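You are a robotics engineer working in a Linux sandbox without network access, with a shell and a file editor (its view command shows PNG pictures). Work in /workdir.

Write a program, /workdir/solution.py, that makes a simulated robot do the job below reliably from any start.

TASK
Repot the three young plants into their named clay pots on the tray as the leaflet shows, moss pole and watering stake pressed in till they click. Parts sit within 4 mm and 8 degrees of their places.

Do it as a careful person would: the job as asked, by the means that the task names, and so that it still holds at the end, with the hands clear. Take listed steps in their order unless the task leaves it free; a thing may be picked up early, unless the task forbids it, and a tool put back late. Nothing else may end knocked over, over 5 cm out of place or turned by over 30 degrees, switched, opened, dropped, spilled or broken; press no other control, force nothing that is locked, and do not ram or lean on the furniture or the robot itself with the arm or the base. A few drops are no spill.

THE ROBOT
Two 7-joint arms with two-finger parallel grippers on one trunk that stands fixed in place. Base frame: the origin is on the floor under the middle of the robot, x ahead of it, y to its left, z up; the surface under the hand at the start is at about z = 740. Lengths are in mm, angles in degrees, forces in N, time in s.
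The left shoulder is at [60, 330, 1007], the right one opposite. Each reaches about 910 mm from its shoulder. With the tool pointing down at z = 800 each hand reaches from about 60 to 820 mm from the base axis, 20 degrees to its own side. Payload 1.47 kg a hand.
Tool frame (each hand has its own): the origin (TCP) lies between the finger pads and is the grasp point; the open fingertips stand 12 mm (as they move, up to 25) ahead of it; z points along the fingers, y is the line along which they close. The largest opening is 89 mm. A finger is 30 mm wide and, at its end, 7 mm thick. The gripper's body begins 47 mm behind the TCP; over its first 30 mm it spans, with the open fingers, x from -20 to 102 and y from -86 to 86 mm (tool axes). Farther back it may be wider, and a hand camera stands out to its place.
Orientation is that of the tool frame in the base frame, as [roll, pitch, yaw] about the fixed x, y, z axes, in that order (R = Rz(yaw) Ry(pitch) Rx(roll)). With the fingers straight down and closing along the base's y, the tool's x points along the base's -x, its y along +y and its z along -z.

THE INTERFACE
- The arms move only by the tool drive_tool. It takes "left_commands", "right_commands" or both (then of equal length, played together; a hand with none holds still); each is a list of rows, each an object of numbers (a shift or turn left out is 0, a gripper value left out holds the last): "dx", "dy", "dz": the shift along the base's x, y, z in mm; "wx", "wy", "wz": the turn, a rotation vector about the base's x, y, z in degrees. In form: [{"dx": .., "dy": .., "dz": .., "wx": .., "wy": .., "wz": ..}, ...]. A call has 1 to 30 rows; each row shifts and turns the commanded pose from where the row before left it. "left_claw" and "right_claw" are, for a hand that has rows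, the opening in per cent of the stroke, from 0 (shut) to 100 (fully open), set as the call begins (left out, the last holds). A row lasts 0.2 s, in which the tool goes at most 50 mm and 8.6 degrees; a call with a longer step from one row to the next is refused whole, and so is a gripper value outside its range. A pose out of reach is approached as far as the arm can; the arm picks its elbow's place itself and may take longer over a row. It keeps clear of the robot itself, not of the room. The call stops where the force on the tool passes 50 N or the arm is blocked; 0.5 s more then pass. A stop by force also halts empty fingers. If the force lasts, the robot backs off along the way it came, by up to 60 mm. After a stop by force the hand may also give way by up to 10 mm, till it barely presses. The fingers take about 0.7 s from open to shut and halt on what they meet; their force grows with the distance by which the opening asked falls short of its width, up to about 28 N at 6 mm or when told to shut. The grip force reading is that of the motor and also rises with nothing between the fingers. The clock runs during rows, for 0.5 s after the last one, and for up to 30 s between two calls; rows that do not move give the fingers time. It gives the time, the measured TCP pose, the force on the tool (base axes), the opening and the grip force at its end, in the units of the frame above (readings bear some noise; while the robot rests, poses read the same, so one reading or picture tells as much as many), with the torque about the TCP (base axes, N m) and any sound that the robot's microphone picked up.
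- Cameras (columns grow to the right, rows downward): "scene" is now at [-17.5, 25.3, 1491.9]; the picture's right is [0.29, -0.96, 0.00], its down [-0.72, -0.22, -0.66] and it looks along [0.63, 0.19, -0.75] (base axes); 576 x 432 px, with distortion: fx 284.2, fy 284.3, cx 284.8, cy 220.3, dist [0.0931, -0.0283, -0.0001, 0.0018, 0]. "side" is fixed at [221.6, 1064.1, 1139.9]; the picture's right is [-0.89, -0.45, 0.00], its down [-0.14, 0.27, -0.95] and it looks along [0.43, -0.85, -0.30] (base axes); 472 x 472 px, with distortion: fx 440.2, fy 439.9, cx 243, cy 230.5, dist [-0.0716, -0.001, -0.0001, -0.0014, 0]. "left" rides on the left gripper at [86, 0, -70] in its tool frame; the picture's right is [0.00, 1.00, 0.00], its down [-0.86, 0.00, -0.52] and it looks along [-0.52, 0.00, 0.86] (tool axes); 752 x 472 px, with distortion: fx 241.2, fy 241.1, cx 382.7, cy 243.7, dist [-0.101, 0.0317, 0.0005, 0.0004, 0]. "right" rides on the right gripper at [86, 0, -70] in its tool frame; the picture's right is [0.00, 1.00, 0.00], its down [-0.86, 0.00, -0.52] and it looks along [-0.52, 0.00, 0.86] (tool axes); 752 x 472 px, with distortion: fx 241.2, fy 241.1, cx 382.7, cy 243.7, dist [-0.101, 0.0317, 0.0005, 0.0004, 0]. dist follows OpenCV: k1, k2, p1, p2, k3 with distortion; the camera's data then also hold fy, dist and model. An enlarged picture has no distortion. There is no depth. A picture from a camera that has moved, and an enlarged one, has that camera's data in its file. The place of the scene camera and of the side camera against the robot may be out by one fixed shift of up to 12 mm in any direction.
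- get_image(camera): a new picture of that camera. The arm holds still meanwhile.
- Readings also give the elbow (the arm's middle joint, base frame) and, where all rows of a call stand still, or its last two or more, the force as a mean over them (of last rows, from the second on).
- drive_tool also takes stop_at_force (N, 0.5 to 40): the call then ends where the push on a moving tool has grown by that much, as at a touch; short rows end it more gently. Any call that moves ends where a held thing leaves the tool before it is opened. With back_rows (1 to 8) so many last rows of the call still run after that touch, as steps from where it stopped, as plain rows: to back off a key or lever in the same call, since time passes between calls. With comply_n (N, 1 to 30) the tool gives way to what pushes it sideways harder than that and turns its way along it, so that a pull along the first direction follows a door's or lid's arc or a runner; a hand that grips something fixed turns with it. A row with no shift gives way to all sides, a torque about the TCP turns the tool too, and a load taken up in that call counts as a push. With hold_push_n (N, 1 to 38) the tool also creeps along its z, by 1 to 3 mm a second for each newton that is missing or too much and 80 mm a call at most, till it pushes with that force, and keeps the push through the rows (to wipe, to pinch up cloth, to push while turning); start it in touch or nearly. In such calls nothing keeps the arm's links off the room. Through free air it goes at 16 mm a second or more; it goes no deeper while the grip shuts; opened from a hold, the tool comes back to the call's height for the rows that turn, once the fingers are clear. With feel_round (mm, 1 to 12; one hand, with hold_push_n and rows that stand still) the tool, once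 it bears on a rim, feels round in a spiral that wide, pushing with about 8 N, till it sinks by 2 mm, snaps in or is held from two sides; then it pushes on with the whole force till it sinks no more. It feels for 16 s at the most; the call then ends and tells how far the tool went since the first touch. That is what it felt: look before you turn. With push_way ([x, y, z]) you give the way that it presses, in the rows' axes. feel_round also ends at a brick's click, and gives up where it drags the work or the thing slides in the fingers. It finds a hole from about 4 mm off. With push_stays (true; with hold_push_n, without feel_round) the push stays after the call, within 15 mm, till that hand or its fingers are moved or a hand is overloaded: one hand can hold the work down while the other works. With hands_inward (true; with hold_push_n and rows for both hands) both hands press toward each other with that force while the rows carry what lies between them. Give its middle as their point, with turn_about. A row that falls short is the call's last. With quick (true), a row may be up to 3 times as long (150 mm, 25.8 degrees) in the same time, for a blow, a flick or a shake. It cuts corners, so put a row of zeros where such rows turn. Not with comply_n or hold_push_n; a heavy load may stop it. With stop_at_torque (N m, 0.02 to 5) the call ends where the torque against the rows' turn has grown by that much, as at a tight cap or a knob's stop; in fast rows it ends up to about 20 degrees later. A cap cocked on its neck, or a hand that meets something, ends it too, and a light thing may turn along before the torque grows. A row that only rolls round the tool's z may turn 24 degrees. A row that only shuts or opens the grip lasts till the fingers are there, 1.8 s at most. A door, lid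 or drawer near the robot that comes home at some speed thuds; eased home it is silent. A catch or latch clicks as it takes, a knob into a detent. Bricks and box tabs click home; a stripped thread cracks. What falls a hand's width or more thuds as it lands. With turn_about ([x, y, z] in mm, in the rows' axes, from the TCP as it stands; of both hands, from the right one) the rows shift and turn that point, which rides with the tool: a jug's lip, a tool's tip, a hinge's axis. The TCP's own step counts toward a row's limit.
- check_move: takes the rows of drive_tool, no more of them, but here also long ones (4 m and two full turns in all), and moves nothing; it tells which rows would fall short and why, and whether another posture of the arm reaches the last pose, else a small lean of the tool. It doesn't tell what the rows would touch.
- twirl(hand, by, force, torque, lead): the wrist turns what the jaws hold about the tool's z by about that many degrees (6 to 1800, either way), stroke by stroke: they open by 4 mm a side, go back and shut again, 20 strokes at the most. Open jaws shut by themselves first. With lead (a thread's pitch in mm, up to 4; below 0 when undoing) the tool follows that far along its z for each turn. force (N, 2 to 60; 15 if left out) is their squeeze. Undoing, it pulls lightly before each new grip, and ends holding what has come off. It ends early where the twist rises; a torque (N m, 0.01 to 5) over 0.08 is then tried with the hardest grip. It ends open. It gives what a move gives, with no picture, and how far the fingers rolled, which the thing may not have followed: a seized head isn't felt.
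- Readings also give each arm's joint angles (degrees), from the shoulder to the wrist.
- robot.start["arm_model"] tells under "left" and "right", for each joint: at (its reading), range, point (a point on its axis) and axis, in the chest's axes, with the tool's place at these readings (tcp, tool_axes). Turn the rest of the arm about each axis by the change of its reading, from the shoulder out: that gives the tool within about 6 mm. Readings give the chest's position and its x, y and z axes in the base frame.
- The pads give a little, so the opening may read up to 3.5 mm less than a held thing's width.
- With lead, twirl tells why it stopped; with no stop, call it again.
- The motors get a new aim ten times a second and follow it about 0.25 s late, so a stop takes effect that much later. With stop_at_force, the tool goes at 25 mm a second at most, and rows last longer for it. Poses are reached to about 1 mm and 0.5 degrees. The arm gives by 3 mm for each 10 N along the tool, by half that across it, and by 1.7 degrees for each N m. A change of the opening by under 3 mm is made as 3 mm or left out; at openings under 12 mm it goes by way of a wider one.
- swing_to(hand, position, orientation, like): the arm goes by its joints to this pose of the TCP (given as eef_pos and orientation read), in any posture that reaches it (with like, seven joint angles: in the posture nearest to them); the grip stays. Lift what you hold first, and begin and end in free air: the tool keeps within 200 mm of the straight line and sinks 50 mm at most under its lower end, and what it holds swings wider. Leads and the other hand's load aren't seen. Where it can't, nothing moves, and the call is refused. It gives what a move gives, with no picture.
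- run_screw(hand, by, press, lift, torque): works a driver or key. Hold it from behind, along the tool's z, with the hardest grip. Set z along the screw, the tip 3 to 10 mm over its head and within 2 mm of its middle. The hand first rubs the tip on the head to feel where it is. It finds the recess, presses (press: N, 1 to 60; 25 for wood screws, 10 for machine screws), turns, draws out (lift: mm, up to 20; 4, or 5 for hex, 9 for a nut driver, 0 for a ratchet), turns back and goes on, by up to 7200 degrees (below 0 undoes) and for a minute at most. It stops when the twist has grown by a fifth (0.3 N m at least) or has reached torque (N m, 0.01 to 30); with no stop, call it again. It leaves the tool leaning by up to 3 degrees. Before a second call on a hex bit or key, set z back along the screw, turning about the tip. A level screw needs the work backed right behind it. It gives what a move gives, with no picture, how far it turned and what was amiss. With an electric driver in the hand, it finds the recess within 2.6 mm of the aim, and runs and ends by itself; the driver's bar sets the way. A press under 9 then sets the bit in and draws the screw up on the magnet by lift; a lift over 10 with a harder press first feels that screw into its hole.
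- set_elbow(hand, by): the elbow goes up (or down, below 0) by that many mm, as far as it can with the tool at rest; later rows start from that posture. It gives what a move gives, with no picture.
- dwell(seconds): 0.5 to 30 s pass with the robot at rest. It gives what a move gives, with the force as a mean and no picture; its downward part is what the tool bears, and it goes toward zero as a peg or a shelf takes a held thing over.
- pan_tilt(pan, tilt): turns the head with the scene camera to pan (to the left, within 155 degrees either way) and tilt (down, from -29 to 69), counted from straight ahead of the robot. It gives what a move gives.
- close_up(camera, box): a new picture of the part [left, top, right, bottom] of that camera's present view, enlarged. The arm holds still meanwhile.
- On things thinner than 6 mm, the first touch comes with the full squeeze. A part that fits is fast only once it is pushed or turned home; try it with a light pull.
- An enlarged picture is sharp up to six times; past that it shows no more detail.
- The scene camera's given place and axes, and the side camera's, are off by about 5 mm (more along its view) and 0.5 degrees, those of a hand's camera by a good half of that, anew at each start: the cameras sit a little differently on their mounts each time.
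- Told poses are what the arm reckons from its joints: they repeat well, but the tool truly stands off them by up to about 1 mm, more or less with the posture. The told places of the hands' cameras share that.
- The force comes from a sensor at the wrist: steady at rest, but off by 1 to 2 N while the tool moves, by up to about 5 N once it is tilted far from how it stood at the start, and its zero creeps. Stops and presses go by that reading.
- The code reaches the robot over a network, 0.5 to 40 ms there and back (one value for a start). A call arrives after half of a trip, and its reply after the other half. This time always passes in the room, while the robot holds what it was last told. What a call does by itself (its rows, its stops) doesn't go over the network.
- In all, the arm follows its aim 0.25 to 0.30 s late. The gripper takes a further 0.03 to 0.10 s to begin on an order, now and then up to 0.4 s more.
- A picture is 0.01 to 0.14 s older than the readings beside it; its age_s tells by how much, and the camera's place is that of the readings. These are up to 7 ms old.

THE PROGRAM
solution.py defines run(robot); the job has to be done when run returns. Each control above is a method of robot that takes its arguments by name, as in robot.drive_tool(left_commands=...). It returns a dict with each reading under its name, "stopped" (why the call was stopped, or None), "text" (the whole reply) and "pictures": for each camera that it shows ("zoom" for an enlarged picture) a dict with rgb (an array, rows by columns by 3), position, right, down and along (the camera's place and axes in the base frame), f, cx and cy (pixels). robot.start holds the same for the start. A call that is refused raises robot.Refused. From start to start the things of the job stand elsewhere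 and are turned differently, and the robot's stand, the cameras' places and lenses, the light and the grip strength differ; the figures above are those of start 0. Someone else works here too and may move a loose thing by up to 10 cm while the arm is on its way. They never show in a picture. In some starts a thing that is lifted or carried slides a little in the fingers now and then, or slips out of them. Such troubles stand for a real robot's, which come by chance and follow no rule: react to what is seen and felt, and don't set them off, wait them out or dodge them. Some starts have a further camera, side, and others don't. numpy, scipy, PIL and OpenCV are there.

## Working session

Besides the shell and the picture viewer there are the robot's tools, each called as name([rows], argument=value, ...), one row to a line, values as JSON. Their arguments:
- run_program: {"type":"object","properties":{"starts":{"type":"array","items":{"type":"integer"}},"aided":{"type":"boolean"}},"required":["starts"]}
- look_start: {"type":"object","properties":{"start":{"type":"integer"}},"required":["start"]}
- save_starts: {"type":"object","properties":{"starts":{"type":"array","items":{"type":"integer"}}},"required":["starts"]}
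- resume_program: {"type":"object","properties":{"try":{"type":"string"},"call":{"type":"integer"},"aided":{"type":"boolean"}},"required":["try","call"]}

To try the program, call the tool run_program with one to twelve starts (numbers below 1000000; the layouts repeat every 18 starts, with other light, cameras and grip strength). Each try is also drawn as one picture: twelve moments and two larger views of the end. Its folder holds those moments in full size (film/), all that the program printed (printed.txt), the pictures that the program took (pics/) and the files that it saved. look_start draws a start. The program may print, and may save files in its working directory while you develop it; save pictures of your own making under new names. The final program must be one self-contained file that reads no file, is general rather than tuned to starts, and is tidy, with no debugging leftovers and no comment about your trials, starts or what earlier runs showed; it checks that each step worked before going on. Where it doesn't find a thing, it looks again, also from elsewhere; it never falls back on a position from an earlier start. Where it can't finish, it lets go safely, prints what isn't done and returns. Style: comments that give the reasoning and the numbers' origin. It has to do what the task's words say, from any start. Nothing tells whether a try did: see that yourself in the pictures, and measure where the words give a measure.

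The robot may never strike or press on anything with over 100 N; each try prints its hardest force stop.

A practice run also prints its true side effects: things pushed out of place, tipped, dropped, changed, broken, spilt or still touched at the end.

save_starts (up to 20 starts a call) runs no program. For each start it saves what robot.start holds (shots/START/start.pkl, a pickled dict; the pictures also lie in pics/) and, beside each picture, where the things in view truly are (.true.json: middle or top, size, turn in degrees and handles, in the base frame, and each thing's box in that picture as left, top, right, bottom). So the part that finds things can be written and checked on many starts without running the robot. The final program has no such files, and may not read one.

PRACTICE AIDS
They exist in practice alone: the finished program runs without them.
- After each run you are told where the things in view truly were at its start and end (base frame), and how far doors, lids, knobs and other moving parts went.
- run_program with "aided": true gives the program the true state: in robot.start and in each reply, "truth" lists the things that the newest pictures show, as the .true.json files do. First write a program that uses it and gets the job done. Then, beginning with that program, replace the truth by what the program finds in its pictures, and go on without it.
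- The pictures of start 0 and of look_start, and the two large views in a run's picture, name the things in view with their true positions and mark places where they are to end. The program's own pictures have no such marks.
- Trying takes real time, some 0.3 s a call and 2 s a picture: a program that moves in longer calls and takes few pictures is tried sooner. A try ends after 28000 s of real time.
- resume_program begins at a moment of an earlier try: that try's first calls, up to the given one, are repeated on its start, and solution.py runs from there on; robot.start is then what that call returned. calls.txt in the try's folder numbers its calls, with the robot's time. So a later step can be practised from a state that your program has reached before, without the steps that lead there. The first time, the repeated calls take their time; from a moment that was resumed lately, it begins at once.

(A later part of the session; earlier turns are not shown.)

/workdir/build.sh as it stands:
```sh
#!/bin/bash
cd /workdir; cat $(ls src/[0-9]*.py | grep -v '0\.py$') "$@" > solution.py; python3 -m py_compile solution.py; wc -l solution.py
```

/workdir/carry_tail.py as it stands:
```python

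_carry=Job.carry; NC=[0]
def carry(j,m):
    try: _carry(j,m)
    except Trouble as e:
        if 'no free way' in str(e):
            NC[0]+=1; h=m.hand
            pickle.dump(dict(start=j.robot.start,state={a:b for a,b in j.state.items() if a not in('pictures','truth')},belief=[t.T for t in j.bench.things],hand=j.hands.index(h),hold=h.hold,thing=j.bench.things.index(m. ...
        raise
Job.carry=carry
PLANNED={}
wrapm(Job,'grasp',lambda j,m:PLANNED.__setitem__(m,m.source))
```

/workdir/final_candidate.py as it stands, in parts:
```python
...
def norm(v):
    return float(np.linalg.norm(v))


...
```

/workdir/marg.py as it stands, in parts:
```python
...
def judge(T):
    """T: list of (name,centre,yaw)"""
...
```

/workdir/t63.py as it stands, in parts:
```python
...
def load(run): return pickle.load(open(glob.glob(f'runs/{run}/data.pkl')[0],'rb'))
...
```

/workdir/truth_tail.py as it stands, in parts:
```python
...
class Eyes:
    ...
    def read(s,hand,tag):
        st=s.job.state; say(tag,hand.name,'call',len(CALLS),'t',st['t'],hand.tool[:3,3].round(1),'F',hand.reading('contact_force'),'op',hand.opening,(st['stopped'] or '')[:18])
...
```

run_program(starts=[132,135,118,119,120,121,122,123,124,125,126,127])

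```text
start 132: the program ran to its end; ended at 749 s after 405 calls; force stops 0; side effects: none; picture: runs/053_start132/film.png
truly, at the start (base frame, mm): windowsill tray middle [708.0, 133.0, 750.0], turned -90.0 degrees; terracotta windowsill pot middle [708.0, 437.0, 790.0], turned 170.0 degrees; drain disc middle [379.0, 15.0, 755.0], turned -104.0 degrees; young monstera middle [682.0, -172.0, 861.0], turned 6.0 degrees; cream windowsill pot middle [439.0, 461.0, 790.0], turned 96.0 degrees; drain disc middle [557.0, 98.0, 755.0], turned 175.0 degrees; young money tree middle [568.0, -186.0, 856.0], turned 6.0 degrees; slate windowsill pot middle [523.0, 264.0, 790.0], turned 46.0 degrees; drain disc middle [860.0, -30.0, 755.0], turned 93.0 degrees; young elephant ear middle [453.0, -197.0, 872.0], turned 6.0 degrees; moss pole middle [586.0, -40.0, 857.0], turned -99.0 degrees; watering stake middle [527.0, -31.0, 808.0], turned -99.0 degrees; cane block middle [556.0, -36.0, 759.0], turned -99.0 degrees; nursery pack middle [567.0, -176.0, 777.0], turned -84.0 degrees
truly, at the end (base frame, mm): windowsill tray middle [708.0, 133.0, 750.0], turned -90.0 degrees; terracotta windowsill pot middle [709.0, 270.0, 794.0], turned 91.0 degrees; drain disc middle [706.0, 134.0, 764.0], turned -120.0 degrees; young monstera middle [701.0, 271.0, 869.0], turned -88.0 degrees; cream windowsill pot middle [708.0, 135.0, 794.0], turned 92.0 degrees; drain disc middle [709.0, 270.0, 764.0], turned 178.0 degrees; young money tree middle [698.0, 136.0, 865.0], turned -91.0 degrees; slate windowsill pot middle [708.0, 0.0, 794.0], turned 91.0 degrees; drain disc middle [708.0, -2.0, 764.0], turned 90.0 degrees; young elephant ear middle [711.0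, -11.0, 881.0], turned 20.0 degrees; moss pole middle [732.0, 271.0, 908.0], turned -90.0 degrees; watering stake middle [701.0, 18.0, 859.0], turned -85.0 degrees
truly, parts that move: brown carton right bottom flap turns from 90 (shut) to 0 (open) degrees: -0 at the start, -0 to -0 on the way, -0 at the end
Looking again, as the elephant ear did not come along as it was taken.
All three plants are repotted.

start 135: the program ran to its end; ended at 696 s after 380 calls; force stops 0; side effects: none; picture: runs/053_start135/film.png
truly, at the start (base frame, mm): windowsill tray middle [724.0, 155.0, 750.0], turned -93.0 degrees; terracotta windowsill pot middle [716.0, 461.0, 790.0], turned -151.0 degrees; drain disc middle [601.0, 242.0, 755.0], turned -174.0 degrees; young monstera middle [728.0, -213.0, 861.0], turned -4.0 degrees; cream windowsill pot middle [521.0, 527.0, 790.0], turned -29.0 degrees; drain disc middle [437.0, 154.0, 755.0], turned -81.0 degrees; young money tree middle [614.0, -206.0, 856.0], turned -4.0 degrees; slate windowsill pot middle [519.0, 352.0, 790.0], turned 170.0 degrees; drain disc middle [581.0, 76.0, 755.0], turned 45.0 degrees; young elephant ear middle [499.0, -197.0, 872.0], turned -4.0 degrees; moss pole middle [579.0, -48.0, 857.0], turned -62.0 degrees; watering stake middle [526.0, -76.0, 808.0], turned -62.0 degrees; nursery pack middle [614.0, -196.0, 777.0], turned -94.0 degrees; cane block middle [552.0, -62.0, 759.0], turned -62.0 degrees; cedar slat middle [525.0, -515.0, 750.0], turned -88.0 degrees; cedar slat middle [577.0, -519.0, 750.0], turned -91.0 degrees
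truly, at the end (base frame, mm): windowsill tray middle [724.0, 155.0, 750.0], turned -93.0 degrees; terracotta windowsill pot middle [731.0, 290.0, 794.0], turned -95.0 degrees; drain disc middle [732.0, 289.0, 764.0], turned 177.0 degrees; young monstera middle [722.0, 291.0, 869.0], turned -93.0 degrees; cream windowsill pot middle [723.0, 154.0, 794.0], turned -93.0 degrees; drain disc middle [723.0, 155.0, 764.0], turned -93.0 degrees; young money tree middle [716.0, 155.0, 865.0], turned -93.0 degrees; slate windowsill pot middle [717.0, 20.0, 794.0], turned 85.0 degrees; drain disc middle [718.0, 20.0, 764.0], turned 58.0 degrees; young elephant ear middle [720.0, 11.0, 881.0], turned 16.0 degrees; moss pole middle [753.0, 289.0, 908.0], turned -77.0 degrees; watering stake middle [712.0, 41.0, 859.0], turned -28.0 degrees
All three plants are repotted.

start 118: the program ran to its end; ended at 774 s after 395 calls; force stops 0; side effects: none; picture: runs/053_start118/film.png
truly, at the start (base frame, mm): windowsill tray middle [720.0, 230.0, 750.0], turned -90.0 degrees; terracotta windowsill pot middle [687.0, 597.0, 790.0], turned -163.0 degrees; drain disc middle [378.0, 94.0, 755.0], turned 63.0 degrees; young monstera middle [819.0, -67.0, 861.0], turned 1.0 degrees; cream windowsill pot middle [454.0, 592.0, 790.0], turned -64.0 degrees; drain disc middle [611.0, 211.0, 755.0], turned -171.0 degrees; young money tree middle [704.0, -70.0, 856.0], turned 1.0 degrees; slate windowsill pot middle [479.0, 304.0, 790.0], turned -84.0 degrees; drain disc middle [491.0, 165.0, 755.0], turned 123.0 degrees; young elephant ear middle [589.0, -71.0, 872.0], turned 1.0 degrees; moss pole middle [591.0, 45.0, 857.0], turned -89.0 degrees; watering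 stake middle [531.0, 44.0, 808.0], turned -89.0 degrees; cane block middle [561.0, 45.0, 759.0], turned -89.0 degrees; nursery pack middle [704.0, -60.0, 777.0], turned -89.0 degrees; cedar slat middle [525.0, -415.0, 750.0], turned -88.0 degrees; cedar slat middle [577.0, -419.0, 750.0], turned -91.0 degrees
truly, at the end (base frame, mm): windowsill tray middle [720.0, 230.0, 750.0], turned -90.0 degrees; terracotta windowsill pot middle [721.0, 363.0, 794.0], turned -87.0 degrees; drain disc middle [720.0, 94.0, 764.0], turned 29.0 degrees; young monstera middle [711.0, 363.0, 869.0], turned -89.0 degrees; cream windowsill pot middle [721.0, 228.0, 794.0], turned -92.0 degrees; drain disc middle [721.0, 364.0, 764.0], turned -180.0 degrees; young money tree middle [711.0, 231.0, 865.0], turned -90.0 degrees; slate windowsill pot middle [719.0, 95.0, 794.0], turned -88.0 degrees; drain disc middle [721.0, 229.0, 764.0], turned 118.0 degrees; young elephant ear middle [723.0, 86.0, 881.0], turned 19.0 degrees; moss pole middle [742.0, 363.0, 908.0], turned -75.0 degrees; watering stake middle [714.0, 115.0, 859.0], turned -56.0 degrees
Looking again, as the terracotta pot is not where it was.
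All three plants are repotted.

start 119: the program ran to its end; ended at 688 s after 368 calls; force stops 0; side effects: none; picture: runs/053_start119/film.png
truly, at the start (base frame, mm): windowsill tray middle [732.0, 73.0, 750.0], turned 88.0 degrees; terracotta windowsill pot middle [654.0, 481.0, 790.0], turned 93.0 degrees; drain disc middle [665.0, 359.0, 755.0], turned 169.0 degrees; young monstera middle [791.0, -233.0, 861.0], turned -4.0 degrees; cream windowsill pot middle [508.0, 479.0, 790.0], turned -5.0 degrees; drain disc middle [484.0, 162.0, 755.0], turned 140.0 degrees; young money tree middle [677.0, -226.0, 856.0], turned -4.0 degrees; slate windowsill pot middle [553.0, 331.0, 790.0], turned -171.0 degrees; drain disc middle [513.0, 64.0, 755.0], turned 62.0 degrees; young elephant ear middle [562.0, -216.0, 872.0], turned -4.0 degrees; moss pole middle [571.0, -90.0, 857.0], turned -76.0 degrees; watering stake middle [513.0, -104.0, 808.0], turned -76.0 degrees; cane block middle [542.0, -97.0, 759.0], turned -76.0 degrees; nursery pack middle [678.0, -216.0, 777.0], turned -94.0 degrees; cedar slat middle [525.0, -515.0, 750.0], turned -88.0 degrees; cedar slat middle [577.0, -519.0, 750.0], turned -91.0 degrees
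truly, at the end (base frame, mm): windowsill tray middle [732.0, 73.0, 750.0], turned 88.0 degrees; terracotta windowsill pot middle [738.0, 209.0, 794.0], turned 89.0 degrees; drain disc middle [738.0, 209.0, 764.0], turned 179.0 degrees; young monstera middle [729.0, 209.0, 869.0], turned -91.0 degrees; cream windowsill pot middle [732.0, 73.0, 794.0], turned -93.0 degrees; drain disc middle [733.0, 71.0, 764.0], turned 146.0 degrees; young money tree middle [726.0, 74.0, 865.0], turned -92.0 degrees; slate windowsill pot middle [727.0, -62.0, 794.0], turned 88.0 degrees; drain disc middle [727.0, -59.0, 764.0], turned 60.0 degrees; young elephant ear middle [730.0, -71.0, 881.0], turned 18.0 degrees; moss pole middle [759.0, 209.0, 908.0], turned -46.0 degrees; watering stake middle [721.0, -41.0, 859.0], turned -58.0 degrees
All three plants are repotted.

start 120: the program ran to its end; ended at 678 s after 351 calls; force stops 0; side effects: none; picture: runs/053_start120/film.png
truly, at the start (base frame, mm): windowsill tray middle [716.0, 187.0, 750.0], turned -87.0 degrees; terracotta windowsill pot middle [729.0, 558.0, 790.0], turned 3.0 degrees; drain disc middle [463.0, 223.0, 755.0], turned -141.0 degrees; young monstera middle [748.0, -114.0, 861.0], turned 8.0 degrees; cream windowsill pot middle [533.0, 644.0, 790.0], turned 117.0 degrees; drain disc middle [573.0, 132.0, 755.0], turned 23.0 degrees; young money tree middle [634.0, -131.0, 856.0], turned 8.0 degrees; slate windowsill pot middle [515.0, 463.0, 790.0], turned -36.0 degrees; drain disc middle [470.0, 329.0, 755.0], turned 152.0 degrees; young elephant ear middle [520.0, -145.0, 872.0], turned 8.0 degrees; moss pole middle [564.0, 4.0, 857.0], turned -104.0 degrees; watering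 stake middle [506.0, 19.0, 808.0], turned -104.0 degrees; nursery pack middle [633.0, -121.0, 777.0], turned -82.0 degrees; cedar slat middle [681.0, -415.0, 750.0], turned -88.0 degrees; cedar slat middle [629.0, -423.0, 750.0], turned -89.0 degrees; cedar slat middle [577.0, -419.0, 750.0], turned -91.0 degrees
truly, at the end (base frame, mm): windowsill tray middle [716.0, 187.0, 750.0], turned -87.0 degrees; terracotta windowsill pot middle [710.0, 323.0, 794.0], turned -86.0 degrees; drain disc middle [719.0, 187.0, 764.0], turned -148.0 degrees; young monstera middle [700.0, 322.0, 869.0], turned -84.0 degrees; cream windowsill pot middle [717.0, 186.0, 794.0], turned 93.0 degrees; drain disc middle [724.0, 53.0, 764.0], turned 31.0 degrees; young money tree middle [708.0, 187.0, 865.0], turned -87.0 degrees; slate windowsill pot middle [722.0, 51.0, 794.0], turned -89.0 degrees; drain disc middle [709.0, 323.0, 764.0], turned 157.0 degrees; young elephant ear middle [727.0, 44.0, 881.0], turned 23.0 degrees; moss pole middle [731.0, 325.0, 908.0], turned -101.0 degrees; watering stake middle [715.0, 72.0, 859.0], turned -64.0 degrees
All three plants are repotted.

start 121: the program ran to its end; ended at 708 s after 370 calls; force stops 0; side effects: none; picture: runs/053_start121/film.png
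truly, at the start (base frame, mm): windowsill tray middle [722.0, 142.0, 750.0], turned -95.0 degrees; terracotta windowsill pot middle [721.0, 513.0, 790.0], turned 69.0 degrees; drain disc middle [499.0, 163.0, 755.0], turned -152.0 degrees; young monstera middle [776.0, -184.0, 861.0], turned -2.0 degrees; cream windowsill pot middle [559.0, 529.0, 790.0], turned 73.0 degrees; drain disc middle [427.0, -78.0, 755.0], turned -130.0 degrees; young money tree middle [661.0, -182.0, 856.0], turned -2.0 degrees; slate windowsill pot middle [543.0, 307.0, 790.0], turned 2.0 degrees; drain disc middle [514.0, 54.0, 755.0], turned -175.0 degrees; young elephant ear middle [546.0, -178.0, 872.0], turned -2.0 degrees; moss pole middle [595.0, -62.0, 857.0], turned -90.0 degrees; watering stake middle [535.0, -62.0, 808.0], turned -90.0 degrees; cane block middle [565.0, -62.0, 759.0], turned -90.0 degrees; nursery pack middle [662.0, -172.0, 777.0], turned -92.0 degrees
truly, at the end (base frame, mm): windowsill tray middle [722.0, 141.0, 750.0], turned -95.0 degrees; terracotta windowsill pot middle [734.0, 275.0, 794.0], turned 85.0 degrees; drain disc middle [735.0, 274.0, 764.0], turned -158.0 degrees; young monstera middle [726.0, 276.0, 869.0], turned -95.0 degrees; cream windowsill pot middle [721.0, 141.0, 794.0], turned 86.0 degrees; drain disc middle [711.0, 5.0, 764.0], turned -125.0 degrees; young money tree middle [713.0, 141.0, 865.0], turned -95.0 degrees; slate windowsill pot middle [710.0, 5.0, 794.0], turned -99.0 degrees; drain disc middle [721.0, 141.0, 764.0], turned 176.0 degrees; young elephant ear middle [713.0, -4.0, 881.0], turned 14.0 degrees; moss pole middle [757.0, 273.0, 908.0], turned -63.0 degrees; watering stake middle [705.0, 26.0, 859.0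], turned -60.0 degrees
All three plants are repotted.

start 122: the program ran to its end; ended at 691 s after 354 calls; force stops 0; side effects: none; picture: runs/053_start122/film.png
truly, at the start (base frame, mm): windowsill tray middle [732.0, 227.0, 750.0], turned -94.0 degrees; terracotta windowsill pot middle [732.0, 550.0, 790.0], turned 111.0 degrees; drain disc middle [560.0, 333.0, 755.0], turned 58.0 degrees; young monstera middle [776.0, -90.0, 861.0], turned 20.0 degrees; cream windowsill pot middle [532.0, 650.0, 790.0], turned 7.0 degrees; drain disc middle [572.0, 142.0, 755.0], turned -51.0 degrees; young money tree middle [669.0, -130.0, 856.0], turned 20.0 degrees; slate windowsill pot middle [511.0, 481.0, 790.0], turned 98.0 degrees; drain disc middle [421.0, 128.0, 755.0], turned 77.0 degrees; young elephant ear middle [560.0, -167.0, 872.0], turned 20.0 degrees; moss pole middle [572.0, 45.0, 857.0], turned -89.0 degrees; watering stake middle [512.0, 44.0, 808.0], turned -89.0 degrees; cane block middle [542.0, 44.0, 759.0], turned -89.0 degrees; nursery pack middle [665.0, -120.0, 777.0], turned -70.0 degrees
truly, at the end (base frame, mm): windowsill tray middle [732.0, 227.0, 750.0], turned -94.0 degrees; terracotta windowsill pot middle [740.0, 362.0, 794.0], turned 85.0 degrees; drain disc middle [740.0, 362.0, 764.0], turned 54.0 degrees; young monstera middle [731.0, 364.0, 869.0], turned -93.0 degrees; cream windowsill pot middle [732.0, 227.0, 794.0], turned -96.0 degrees; drain disc middle [730.0, 227.0, 764.0], turned -63.0 degrees; young money tree middle [722.0, 229.0, 865.0], turned -94.0 degrees; slate windowsill pot middle [723.0, 93.0, 794.0], turned 88.0 degrees; drain disc middle [723.0, 92.0, 764.0], turned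 56.0 degrees; young elephant ear middle [726.0, 84.0, 881.0], turned 18.0 degrees; moss pole middle [762.0, 362.0, 908.0], turned -77.0 degrees; watering stake middle [717.0, 114.0, 859.0], turned -58.0 degrees
All three plants are repotted.

start 123: the program ran to its end; ended at 712 s after 374 calls; force stops 0; side effects: none; picture: runs/053_start123/film.png
truly, at the start (base frame, mm): windowsill tray middle [720.0, 230.0, 750.0], turned -90.0 degrees; terracotta windowsill pot middle [724.0, 608.0, 790.0], turned -55.0 degrees; drain disc middle [491.0, 215.0, 755.0], turned 172.0 degrees; young monstera middle [812.0, -173.0, 861.0], turned -25.0 degrees; cream windowsill pot middle [514.0, 606.0, 790.0], turned 111.0 degrees; drain disc middle [522.0, 125.0, 755.0], turned -153.0 degrees; young money tree middle [707.0, -126.0, 856.0], turned -25.0 degrees; slate windowsill pot middle [467.0, 405.0, 790.0], turned 114.0 degrees; drain disc middle [592.0, 268.0, 755.0], turned 55.0 degrees; young elephant ear middle [603.0, -76.0, 872.0], turned -25.0 degrees; moss pole middle [599.0, 41.0, 857.0], turned -90.0 degrees; watering stake middle [539.0, 41.0, 808.0], turned -90.0 degrees; cedar slat middle [525.0, -415.0, 750.0], turned -88.0 degrees; cane block middle [569.0, 41.0, 759.0], turned -90.0 degrees; nursery pack middle [711.0, -117.0, 777.0], turned -115.0 degrees; cedar slat middle [577.0, -419.0, 750.0], turned -91.0 degrees
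truly, at the end (base frame, mm): windowsill tray middle [720.0, 230.0, 750.0], turned -90.0 degrees; terracotta windowsill pot middle [719.0, 366.0, 794.0], turned -90.0 degrees; drain disc middle [722.0, 229.0, 764.0], turned -180.0 degrees; young monstera middle [711.0, 366.0, 869.0], turned -89.0 degrees; cream windowsill pot middle [720.0, 229.0, 794.0], turned 89.0 degrees; drain disc middle [722.0, 96.0, 764.0], turned -151.0 degrees; young money tree middle [711.0, 230.0, 865.0], turned -90.0 degrees; slate windowsill pot middle [720.0, 96.0, 794.0], turned 93.0 degrees; drain disc middle [718.0, 366.0, 764.0], turned 60.0 degrees; young elephant ear middle [724.0, 87.0, 881.0], turned 20.0 degrees; moss pole middle [742.0, 366.0, 908.0], turned -75.0 degrees; watering stake middle [713.0, 116.0, 859.0], turned -70.0 degrees
Looking again, as the drain disc for the terracotta pot is not where it was.
All three plants are repotted.

start 124: the program ran to its end; ended at 856 s after 430 calls; force stops 0; side effects: none; picture: runs/053_start124/film.png
truly, at the start (base frame, mm): windowsill tray middle [726.0, 90.0, 750.0], turned -89.0 degrees; terracotta windowsill pot middle [712.0, 486.0, 790.0], turned 12.0 degrees; drain disc middle [442.0, 64.0, 755.0], turned -173.0 degrees; young monstera middle [768.0, -219.0, 861.0], turned 10.0 degrees; cream windowsill pot middle [451.0, 443.0, 790.0], turned -90.0 degrees; drain disc middle [573.0, 159.0, 755.0], turned 122.0 degrees; young money tree middle [656.0, -240.0, 856.0], turned 10.0 degrees; slate windowsill pot middle [479.0, 304.0, 790.0], turned -171.0 degrees; drain disc middle [586.0, 24.0, 755.0], turned 148.0 degrees; young elephant ear middle [542.0, -258.0, 872.0],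 turned 10.0 degrees; moss pole middle [595.0, -112.0, 857.0], turned -90.0 degrees; watering stake middle [535.0, -112.0, 808.0], turned -90.0 degrees; cane block middle [565.0, -112.0, 759.0], turned -90.0 degrees; nursery pack middle [654.0, -230.0, 777.0], turned -80.0 degrees
truly, at the end (base frame, mm): windowsill tray middle [726.0, 90.0, 750.0], turned -89.0 degrees; terracotta windowsill pot middle [724.0, 226.0, 794.0], turned -90.0 degrees; drain disc middle [726.0, 88.0, 764.0], turned -149.0 degrees; young monstera middle [715.0, 225.0, 869.0], turned -87.0 degrees; cream windowsill pot middle [726.0, 88.0, 794.0], turned -89.0 degrees; drain disc middle [725.0, 224.0, 764.0], turned 119.0 degrees; young money tree middle [714.0, 88.0, 865.0], turned -89.0 degrees; slate windowsill pot middle [729.0, -47.0, 794.0], turned -92.0 degrees; drain disc middle [729.0, -47.0, 764.0], turned 149.0 degrees; young elephant ear middle [733.0, -54.0, 881.0], turned 21.0 degrees; moss pole middle [746.0, 226.0, 908.0], turned -73.0 degrees; watering stake middle [722.0, -25.0, 859.0], turned -113.0 degrees
truly, parts that move: brown carton right bottom flap turns from 90 (shut) to 0 (open) degrees: -0 at the start, -0 to -0 on the way, -0 at the end
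Looking again, as no free way to carry the elephant ear.
All three plants are repotted.

start 125: the program ran to its end; ended at 671 s after 363 calls; force stops 0; side effects: none; picture: runs/053_start125/film.png
truly, at the start (base frame, mm): windowsill tray middle [732.0, 56.0, 750.0], turned 87.0 degrees; terracotta windowsill pot middle [727.0, 422.0, 790.0], turned 140.0 degrees; drain disc middle [488.0, 181.0, 755.0], turned -66.0 degrees; young monstera middle [744.0, -233.0, 861.0], turned -1.0 degrees; cream windowsill pot middle [512.0, 498.0, 790.0], turned -20.0 degrees; drain disc middle [570.0, 147.0, 755.0], turned 92.0 degrees; young money tree middle [629.0, -232.0, 856.0], turned -1.0 degrees; slate windowsill pot middle [501.0, 331.0, 790.0], turned -64.0 degrees; drain disc middle [437.0, -80.0, 755.0], turned -44.0 degrees; young elephant ear middle [514.0, -229.0, 872.0], turned -1.0 degrees; moss pole middle [498.0, 22.0, 857.0], turned -110.0 degrees; watering stake middle [442.0, 42.0, 808.0], turned -110.0 degrees; cane block middle [470.0, 32.0, 759.0], turned -110.0 degrees; nursery pack middle [629.0, -222.0, 777.0], turned -91.0 degrees; cedar slat middle [525.0, -515.0, 750.0], turned -88.0 degrees; cedar slat middle [577.0, -519.0, 750.0], turned -91.0 degrees
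truly, at the end (base frame, mm): windowsill tray middle [732.0, 56.0, 750.0], turned 87.0 degrees; terracotta windowsill pot middle [739.0, 192.0, 794.0], turned 86.0 degrees; drain disc middle [740.0, 192.0, 764.0], turned -64.0 degrees; young monstera middle [730.0, 191.0, 869.0], turned -91.0 degrees; cream windowsill pot middle [732.0, 55.0, 794.0], turned -94.0 degrees; young money tree middle [724.0, 55.0, 865.0], turned -92.0 degrees; slate windowsill pot middle [726.0, -79.0, 794.0], turned -93.0 degrees; drain disc middle [727.0, -80.0, 764.0], turned -31.0 degrees; young elephant ear middle [730.0, -89.0, 881.0], turned 17.0 degrees; moss pole middle [761.0, 190.0, 908.0], turned -93.0 degrees; watering stake middle [721.0, -59.0, 859.0], turned -132.0 degrees
All three plants are repotted.

start 126: the program ran to its end; ended at 638 s after 359 calls; force stops 0; side effects: none; picture: runs/053_start126/film.png
truly, at the start (base frame, mm): windowsill tray middle [724.0, 230.0, 750.0], turned -90.0 degrees; terracotta windowsill pot middle [717.0, 583.0, 790.0], turned 16.0 degrees; drain disc middle [582.0, 312.0, 755.0], turned 23.0 degrees; young monstera middle [790.0, -140.0, 861.0], turned -15.0 degrees; cream windowsill pot middle [384.0, 504.0, 790.0], turned -98.0 degrees; drain disc middle [602.0, 226.0, 755.0], turned -93.0 degrees; young money tree middle [679.0, -112.0, 856.0], turned -15.0 degrees; slate windowsill pot middle [430.0, 218.0, 790.0], turned -81.0 degrees; drain disc middle [600.0, 78.0, 755.0], turned -71.0 degrees; young elephant ear middle [568.0, -81.0, 872.0], turned -15.0 degrees; moss pole middle [502.0, 93.0, 857.0], turned -94.0 degrees; watering stake middle [442.0, 97.0, 808.0], turned -94.0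 degrees; cane block middle [472.0, 95.0, 759.0], turned -94.0 degrees; nursery pack middle [681.0, -102.0, 777.0], turned -105.0 degrees; cedar slat middle [525.0, -415.0, 750.0], turned -88.0 degrees; cedar slat middle [577.0, -419.0, 750.0], turned -91.0 degrees
truly, at the end (base frame, mm): windowsill tray middle [724.0, 230.0, 750.0], turned -90.0 degrees; terracotta windowsill pot middle [724.0, 365.0, 794.0], turned 89.0 degrees; drain disc middle [725.0, 366.0, 764.0], turned 26.0 degrees; young monstera middle [716.0, 366.0, 869.0], turned -90.0 degrees; cream windowsill pot middle [724.0, 231.0, 794.0], turned -88.0 degrees; drain disc middle [724.0, 231.0, 764.0], turned -59.0 degrees; young money tree middle [715.0, 231.0, 865.0], turned -91.0 degrees; slate windowsill pot middle [724.0, 95.0, 794.0], turned -94.0 degrees; drain disc middle [723.0, 95.0, 764.0], turned -29.0 degrees; young elephant ear middle [728.0, 87.0, 881.0], turned 21.0 degrees; moss pole middle [747.0, 365.0, 908.0], turned -87.0 degrees; watering stake middle [718.0, 116.0, 859.0], turned -41.0 degrees
All three plants are repotted.

start 127: the program ran to its end; ended at 753 s after 384 calls; force stops 0; side effects: none; picture: runs/053_start127/film.png
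truly, at the start (base frame, mm): windowsill tray middle [728.0, 67.0, 750.0], turned -89.0 degrees; terracotta windowsill pot middle [740.0, 418.0, 790.0], turned -91.0 degrees; drain disc middle [550.0, 157.0, 755.0], turned 18.0 degrees; young monstera middle [797.0, -236.0, 861.0], turned 24.0 degrees; cream windowsill pot middle [482.0, 494.0, 790.0], turned 152.0 degrees; drain disc middle [586.0, 14.0, 755.0], turned -6.0 degrees; young money tree middle [692.0, -284.0, 856.0], turned 24.0 degrees; slate windowsill pot middle [418.0, 184.0, 790.0], turned -19.0 degrees; drain disc middle [386.0, -42.0, 755.0], turned -78.0 degrees; young elephant ear middle [587.0, -330.0, 872.0], turned 24.0 degrees; moss pole middle [589.0, -92.0, 857.0], turned -93.0 degrees; watering stake middle [529.0, -88.0, 808.0], turned -93.0 degrees; cane block middle [559.0, -90.0, 759.0], turned -93.0 degrees; nursery pack middle [688.0, -275.0, 777.0], turned -66.0 degrees; cedar slat middle [525.0, -565.0, 750.0], turned -88.0 degrees; cedar slat middle [577.0, -569.0, 750.0], turned -91.0 degrees
truly, at the end (base frame, mm): windowsill tray middle [728.0, 67.0, 750.0], turned -89.0 degrees; terracotta windowsill pot middle [726.0, 203.0, 794.0], turned -89.0 degrees; drain disc middle [726.0, 202.0, 764.0], turned 29.0 degrees; young monstera middle [718.0, 203.0, 869.0], turned -87.0 degrees; cream windowsill pot middle [727.0, 67.0, 794.0], turned 90.0 degrees; drain disc middle [729.0, 67.0, 764.0], turned 1.0 degrees; young money tree middle [719.0, 68.0, 865.0], turned -90.0 degrees; slate windowsill pot middle [731.0, -69.0, 794.0], turned -93.0 degrees; drain disc middle [731.0, -67.0, 764.0], turned -63.0 degrees; young elephant ear middle [735.0, -76.0, 881.0],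 turned 19.0 degrees; moss pole middle [749.0, 204.0, 908.0], turned -71.0 degrees; watering stake middle [725.0, -47.0, 859.0], turned -99.0 degrees
Looking again, as the drain disc for the terracotta pot is not where it was.
All three plants are repotted.
```

```bash
cd /workdir && cat > j53.py <<'E'
from marg import *
# tray | terracotta, cream, slate | discs | monstera, money, ear | pole, stake   (x y z yaw)
R={132:"708 133 750 -90|709 270 794 91|708 135 794 92|708 0 794 91|701 271 869 -88|698 136 865 -91|711 -11 881 20|732 271 908 0|701 18 859 0|706 134 764 0|709 270 764 0|708 -2 764 0",
135:"724 155 750 -93|731 290 794 -95|723 154 794 -93|717 20 794 85|722 291 869 -93|716 155 865 -93|720 11 881 16|753 289 908 0|712 41 859 0|732 289 764 0|723 155 764 0|718 20 764 0",
118:"720 230 750 -90|721 363 794 -87|721 228 794 -92|719 95 794 -88|711 363 869 -89|711 231 865 -90|723 86 881 19|742 363 908 0|714 115 859 0|720 94 764 0|721 364 764 0|721 229 764 0",
119:"732 73 750 88|738 209 794 89|732 73 794 -93|727 -62 794 88|729 209 869 -91|726 74 865 -92|730 -71 881 18|759 209 908 0|721 -41 859 0|738 209 764 0|733 71 764 0|727 -59 764 0",
120:"716 187 750 -87|710 323 794 -86|717 186 794 93|722 51 794 -89|700 322 869 -84|708 187 865 -87|727 44 881 23|731 325 908 0|715 72 859 0|719 187 764 0|724 53 764 0|709 323 764 0",
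121:"722 141 750 -95|734 275 794 85|721 141 794 86|710 5 794 -99|726 276 869 -95|713 141 865 -95|713 -4 881 14|757 273 908 0|705 26 859 0|735 274 764 0|711 5 764 0|721 141 764 0",
122:"732 227 750 -94|740 362 794 85|732 227 794 -96|723 93 794 88|731 364 869 -93|722 229 865 -94|726 84 881 18|762 362 908 0|717 114 859 0|740 362 764 0|730 227 764 0|723 92 764 0",
123:"720 230 750 -90|719 366 794 -90|720 229 794 89|720 96 794 93|711 366 869 -89|711 230 865 -90|724 87 881 20|742 366 908 0|713 116 859 0|722 229 764 0|722 96 764 0|718 366 764 0",
124:"726 90 750 -89|724 226 794 -90|726 88 794 -89|729 -47 794 -92|715 225 869 -87|714 88 865 -89|733 -54 881 21|746 226 908 0|722 -25 859 0|726 88 764 0|725 224 764 0|729 -47 764 0",
125:"732 56 750 87|739 192 794 86|732 55 794 -94|726 -79 794 -93|730 191 869 -91|724 55 865 -92|730 -89 881 17|761 190 908 0|721 -59 859 0|740 192 764 0|727 -80 764 0",
126:"724 230 750 -90|724 365 794 89|724 231 794 -88|724 95 794 -94|716 366 869 -90|715 231 865 -91|728 87 881 21|747 365 908 0|718 116 859 0|725 366 764 0|724 231 764 0|723 95 764 0",
127:"728 67 750 -89|726 203 794 -89|727 67 794 90|731 -69 794 -93|718 203 869 -87|719 68 865 -90|735 -76 881 19|749 204 908 0|725 -47 859 0|726 202 764 0|729 67 764 0|731 -67 764 0"}
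NM=['tray','terracotta w','cream w','slate w','monstera','money','elephant','moss pole','stake','disc','disc','disc']
def go(R):
  for n,s in R.items():
    v=[np.array(x.split(),float) for x in s.split('|')]
    print(n,judge([(a,b[:3],b[3]) for a,b in zip(NM,v)]))
if __name__=='__main__': go(R)
E
python3 j53.py | cut -c1-230; ls runs/053_start125/pics | grep -v json | tr '\n' ' ' | cut -c1-900
```

```text
132 2.7 2 | te 2.2/1 d 0.0/0 mon 1.1/2(3.3/1) c 0.6/0 cr 2.0/2 d 2.2/0 mon 0.9/-1(2.9/-3) sl 2.0/1 d 2.0/0 ele 2.7/0(0.7/-1) c 0.5/0
135 3.1 2 | te 0.2/-2 d 1.4/0 mon 0.2/0(0.4/2) c 0.3/0 cr 1.4/0 d 1.0/0 mon 3.1/0(2.1/0) sl 0.2/-2 d 1.0/0 ele 0.8/-1(1.0/1) c 0.5/0
118 3.1 3 | te 2.2/3 d 1.0/0 mon 1.2/1(2.4/-2) c 0.2/0 cr 2.2/-2 d 1.0/0 mon 3.1/0(1.5/2) sl 1.0/2 d 1.4/0 ele 1.4/-1(0.6/-3) c 1.0/0
119 4.1 1 | te 1.7/1 d 0.0/0 mon 0.7/1(1.2/0) c 1.3/0 cr 0.0/-1 d 2.2/0 mon 4.1/0(4.1/1) sl 0.3/0 d 3.0/0 ele 0.7/0(0.6/0) c 0.8/0
120 2.8 3 | te 1.6/1 d 1.0/0 mon 1.3/3(0.6/2) c 0.4/0 cr 1.4/0 d 2.2/0 mon 1.9/0(2.1/0) sl 1.6/-2 d 2.8/0 ele 2.0/0(0.6/2) c 0.4/0
121 2.2 4 | te 0.5/0 d 1.4/0 mon 0.8/0(1.2/0) c 0.4/0 cr 1.0/1 d 0.0/0 mon 2.2/0(1.3/-1) sl 1.5/-4 d 1.0/0 ele 1.0/-1(2.0/3) c 0.6/0
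122 2.0 2 | te 1.5/-1 d 0.0/0 mon 1.1/1(2.1/2) c 0.3/0 cr 0.0/-2 d 2.0/0 mon 1.4/0(1.4/2) sl 0.8/2 d 1.0/0 ele 0.7/2(0.8/0) c 0.8/0
123 2.0 3 | te 1.4/0 d 1.0/0 mon 0.9/1(0.7/1) c 0.2/0 cr 1.0/-1 d 2.0/0 mon 1.5/0(1.1/1) sl 1.0/3 d 2.0/0 ele 1.3/0(1.1/-3) c 0.5/0
124 2.2 3 | te 1.1/-1 d 2.2/0 mon 1.1/2(0.2/3) c 0.2/0 cr 2.0/0 d 0.0/0 mon 2.0/0(2.6/0) sl 2.1/-3 d 0.0/0 ele 1.6/0(1.7/3) c 0.2/0
125 2.1 2 | te 1.2/-1 d 1.0/0 mon 1.7/2(0.5/3) c 0.2/0 cr 1.0/-1 d ? mon 2.1/1(2.4/2) sl 1.1/0 d 1.4/0 ele 2.1/0(3.1/0) c 0.5/0
126 1.4 4 | te 0.0/-1 d 1.4/0 mon 0.9/0(0.9/1) c 0.5/0 cr 1.0/2 d 0.0/0 mon 1.1/-1(1.4/-3) sl 0.0/-4 d 1.0/0 ele 1.0/1(1.0/5) c 1.0/0
127 2.3 4 | te 1.1/0 d 1.0/0 mon 0.8/2(1.5/2) c 0.2/0 cr 1.0/-1 d 2.0/0 mon 2.3/-1(1.5/0) sl 1.2/-4 d 2.0/0 ele 1.8/-2(1.9/2) c 0.2/0
000_left.png 000_right.png 000_scene.png 000_side.png 008_left.png 011_left.png 016_right.png 020_scene.png 021_zoom.png 022_zoom.png 023_zoom.png 027_left.png 031_left.png 036_left.png 041_left.png 049_left.png 050_left.png 055_left.png 059_left.png 063_left.png 069_left.png 075_left.png 076_left.png 085_right.png 089_right.png 093_right.png 099_right.png 107_right.png 108_right.png 114_scene.png 115_zoom.png 116_zoom.png 117_zoom.png 121_left.png 123_left.png 127_left.png 132_left.png 134_left.png 141_left.png 146_left.png 149_left.png 154_left.png 158_left.png 160_left.png 167_left.png 175_right.png 178_right.png 183_right.png 187_right.png 189_right.png 196_right.png 204_left.png 207_left.png 211_left.png 216_left.png 218_left.png 224_left.png 229_left.png 232_left.png 236_left.png 241_left.png 247_left.png 252_left.png 254_left.png 258_left.png 262_left.png 264_left.png 270_left.png
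```

View /workdir/runs/053_start125/film.png

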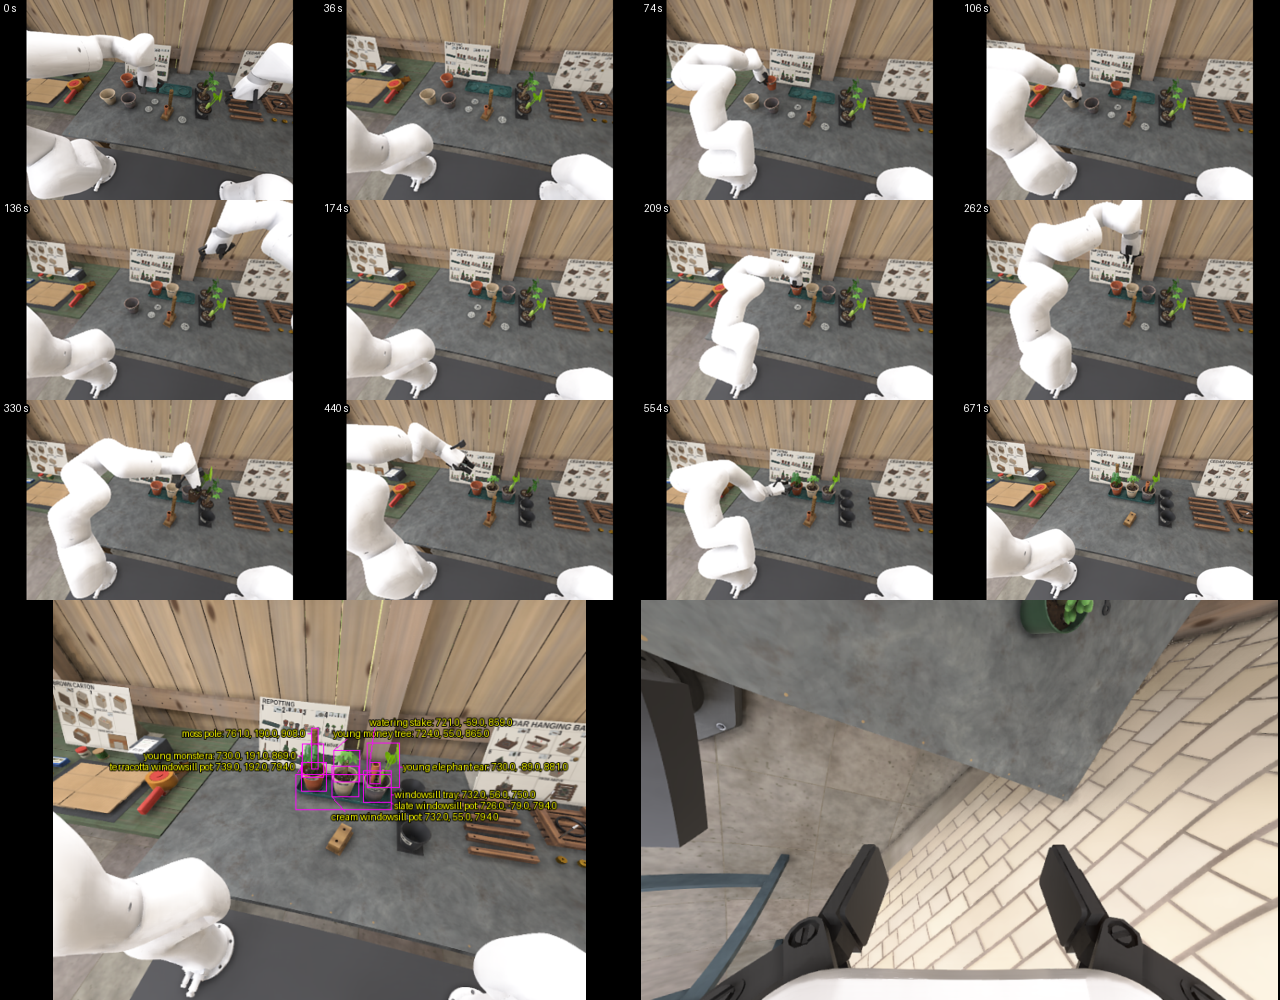

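```bash
cd /workdir && cat > t92.py <<'E'
import pickle,glob,re,numpy as np
d=lambda a:np.array([np.cos(np.radians(a)),np.sin(np.radians(a))])
rows={}
for f in sorted(glob.glob('runs/04[0-8]_*/log.txt')+glob.glob('runs/050_*/log.txt')+glob.glob('runs/03[5-9]_*/log.txt')):
    L=open(f).read()
    if 'FAULT' in L: continue
    try: D=pickle.load(open(f[:-7]+'data.pkl','rb'))
    except Exception: continue
    for k,(pn,ln,z) in enumerate((('terracotta','monstera',869),('cream','money',865),('slate','elephant',881))):
        g=re.findall(r'--- \w*\s?%s[\w ]* (left|right) (az -?\d+ tilt \d+) t? ?final'%ln,L)
        outs=[x for x in D['data'] if x['tag']=='out' and x['thing']==9+k]
        if not g or not outs: continue
        x=outs[-1]; T={}
        for y in D['data']:
            if y['call']<=x['call']:
                for t in y['truth']: T[t['name']]=t
        l=[t for n,t in T.items() if ln in n][0]; p=[t for n,t in T.items() if pn+' w' in n][0]
        if abs(l['centre'][2]-z)>1: continue
        o=np.array(l['centre'][:2])+(8.8,10.06,8.84)[k]*d(l['yaw']+90)+(.5,-.1,.1)[k]*d(l['yaw'])
        e=o-p['centre'][:2]; bel=x['belief']
        rows.setdefault((ln,g[-1][1]),[]).append([*e,*(bel[3+k][:2,3]-p['centre'][:2]),*(bel[9+k][:2,3]-o),l['tilt']])
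np.set_printoptions(precision=1,suppress=True,linewidth=200)
for key,v in sorted(rows.items()):
    v=np.array(v); r=np.linalg.norm(v[:,:2],axis=1)
    if len(v)>3: print(key,len(v),'plant-pot',v[:,:2].mean(0),v[:,:2].std(0),'pot belief err',v[:,2:4].mean(0),v[:,2:4].std(0),'plant belief err',v[:,4:6].mean(0),v[:,4:6].std(0),'top',np.sort(r)[-5:],'tilt',v[:,6].max())
E
timeout 500 python3 t92.py | cut -c1-260
```

```text
('elephant', 'az -81 tilt 30') 33 plant-pot [ 0.7 -0.3] [0.8 0.9] pot belief err [-0.4  0.6] [0.4 0.6] plant belief err [-0.4  0.5] [0.8 1. ] top [2.1 2.1 2.2 2.7 2.9] tilt 0.0
('elephant', 'az -81 tilt 59') 19 plant-pot [ 0.7 -0.1] [0.7 0.7] pot belief err [0.2 0.2] [0.4 0.5] plant belief err [-0.1 -0.1] [0.6 0.6] top [1.6 1.6 1.7 1.9 1.9] tilt 0.0
('money', 'az 0 tilt 59') 11 plant-pot [ 1.3 -0. ] [0.8 1.2] pot belief err [ 0.2 -0.1] [0.4 0.6] plant belief err [-0.6 -0.3] [0.3 0.5] top [1.6 2.1 2.7 2.9 3.2] tilt 0.0
('money', 'az 45 tilt 74') 40 plant-pot [0.5 0.3] [1.  0.8] pot belief err [0.3 0.1] [0.6 0.6] plant belief err [ 0.6 -0.6] [0.9 0.9] top [2.1 2.1 2.1 2.1 2.4] tilt 0.0
('monstera', 'az 2 tilt 84') 10 plant-pot [ 0.6 -0.6] [1.2 1. ] pot belief err [0.5 0.3] [0.5 0.8] plant belief err [0.4 0. ] [0.8 0.7] top [1.8 2.1 2.2 2.5 3.1] tilt 0.0
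('monstera', 'az 44 tilt 85') 32 plant-pot [-0.   0.3] [1.1 0.9] pot belief err [0.3 0.2] [0.4 0.6] plant belief err [ 1.2 -0. ] [1.1 0.8] top [2.3 2.4 2.4 2.6 3.2] tilt 0.0
```

```bash
cd /workdir && cat > t93.py <<'E'
import pickle,glob,re,numpy as np
d=lambda a:np.array([np.cos(np.radians(a)),np.sin(np.radians(a))])
for f in sorted(glob.glob('runs/04[0-7]_*/log.txt')+glob.glob('runs/050_*/log.txt')+glob.glob('runs/03[5-9]_*/log.txt')):
    L=open(f).read()
    if 'FAULT' in L: continue
    try: D=pickle.load(open(f[:-7]+'data.pkl','rb'))
    except Exception: continue
    outs=[x for x in D['data'] if x['tag']=='out' and x['thing']==10]
    if not outs: continue
    T={}; seq=[]
    for y in D['data']:
        for t in y['truth']: T[t['name']]=t
        if y['call']>=outs[-1]['call']:
            l=[t for n,t in T.items() if 'money' in n][0]; p=[t for n,t in T.items() if 'cream w' in n][0]
            e=np.array(l['centre'][:2])+10.06*d(l['yaw']+90)-p['centre'][:2]
            if not seq or np.linalg.norm(e-seq[-1][1])>1.2: seq.append((y['tag']+str(y['thing']),e,l['yaw']))
    if len(seq)>1 or np.linalg.norm(seq[-1][1])>2.5: print(f[5:-8],[(a,e.round(1).tolist(),w) for a,e,w in seq])
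E
timeout 500 python3 t93.py | cut -c1-200; for n in 119 135 118; do ls runs/053_start$n/pics | grep -v json | tr '\n' ' ' | sed 's/.png//g; s/_left/L/g; s/_right/R/g' | cut -c200-700; echo; done
```

```text
040_start47 [('out10', [1.1, 2.6], -92.0)]
043_start70 [('out10', [2.1, -1.8], -89.0)]
043_start71 [('out10', [3.1, -1.2], -91.0)]
111_zoom 115L 118L 122L 127L 129L 136L 141L 144L 149L 153L 155L 162L 170R 174R 179R 183R 185R 191R 199L 202L 206L 212L 218L 224L 226L 231L 236L 238L 243L 249L 252L 256L 262L 264L 272L 279R 282R 286R 291R 298R 306L 308L 312L 316L 323L 328L 330L 333L 337L 341L 347L 351L 354L 359L 363L 366L 374L 379L 382L 385L 389L 391L 397L 401L 404L 408R 

105_zoom 109L 112L 116L 121L 128L 129L 134_scene 135_zoom 139L 142L 145L 150L 152L 159L 163L 166L 170L 174L 176L 183L 188L 191L 195L 200L 202L 207L 212L 215L 218L 223L 225L 230L 235L 238L 241L 247L 253L 259L 261L 264L 268L 270L 277L 284R 287R 291R 295R 303R 311L 313L 317L 321L 330L 336L 338L 344L 348L 351L 359L 365L 367L 370L 374L 377L 384L 388L 391L 396L 400L 404L 409L 413L 416L 420R 

 117L 126L 127L 132_scene 133_zoom 134_zoom 135_zoom 139L 142L 145L 150L 152L 156L 161L 164L 168L 173L 175L 179L 184L 187L 191L 196L 198L 204L 210L 213L 217L 222L 227L 233L 235L 238L 242L 244L 250L 258R 260R 265R 269R 276R 284L 287L 290L 294L 296L 302L 309R 312R 316R 320R 327R 334L 336L 339L 344L 350L 355L 357L 360L 365L 367L 372L 376L 379L 383L 387L 390L 399L 404L 407L 411L 415L 418L 424L 429L 432L 436R 
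```

```bash
cd /workdir && cat > t94.py <<'E'
import pickle,glob,re,numpy as np
d=lambda a:np.array([np.cos(np.radians(a)),np.sin(np.radians(a))])
rows={}
for f in sorted(glob.glob('runs/04[0-7]_*/log.txt')+glob.glob('runs/050_*/log.txt')+glob.glob('runs/03[5-9]_*/log.txt')):
    if 'FAULT' in open(f).read(): continue
    try: D=pickle.load(open(f[:-7]+'data.pkl','rb'))
    except Exception: continue
    prev=None
    for x in D['data']:
        if x['thing']!=10 or x['tag'] not in('near','out','grasp','entry','lift'): prev=None; continue
        l=[t for t in x['truth'] if 'money' in t['name']]
        if not l or l[0]['tilt']>1: continue
        l=l[0]; o=np.array(l['centre'][:2])+10.06*d(l['yaw']+90)-.1*d(l['yaw']); R=np.array([d(l['yaw']),d(l['yaw']+90)])
        h=x['cam']; st=x['state']; tcp=np.array(st[h+'_eef_pos'][:2])
        from scipy.spatial.transform import Rotation
        A=Rotation.from_euler('xyz',st[h+'_orientation'],degrees=True).as_matrix(); z=R@A[:2,2]; az=int(round(np.degrees(np.arctan2(z[1],z[0]))/45)*45)
        if x['tag']=='near':
            y=R@A[:2,1]; y/=np.linalg.norm(y)
            rows.setdefault(('near',az,prev=='near'),[]).append([*(R@(x['belief'][10][:2,3]-o)),*(y*(y@(R@(tcp-o)-(0,8))))])
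        prev=x['tag']
np.set_printoptions(precision=2,suppress=True,linewidth=200)
for key,v in sorted(rows.items()):
    v=np.array(v)
    if len(v)>4: print(key,len(v),'belief err (plant frame)',np.median(v[:,:2],0),v[:,:2].std(0),'jaw middle off stub',np.median(v[:,2:],0),v[:,2:].std(0))
E
timeout 500 python3 t94.py | cut -c1-200; ./build.sh log_tail.py carry_tail.py
```

```text
('near', -45, False) 13 belief err (plant frame) [ 0.28 -0.25] [0.86 0.59] jaw middle off stub [0.12 0.07] [0.31 0.25]
('near', 0, False) 33 belief err (plant frame) [0.36 0.22] [1.03 0.83] jaw middle off stub [0.   0.11] [0.09 0.43]
('near', 0, True) 11 belief err (plant frame) [ 0.02 -0.17] [0.52 0.39] jaw middle off stub [0.   0.01] [0.   0.34]
('near', 45, False) 43 belief err (plant frame) [0.23 0.15] [0.89 0.54] jaw middle off stub [-0.03  0.03] [0.37 0.37]
('near', 45, True) 37 belief err (plant frame) [0.05 0.11] [0.82 0.54] jaw middle off stub [-0.01  0.01] [0.44 0.43]
2371 solution.py
```

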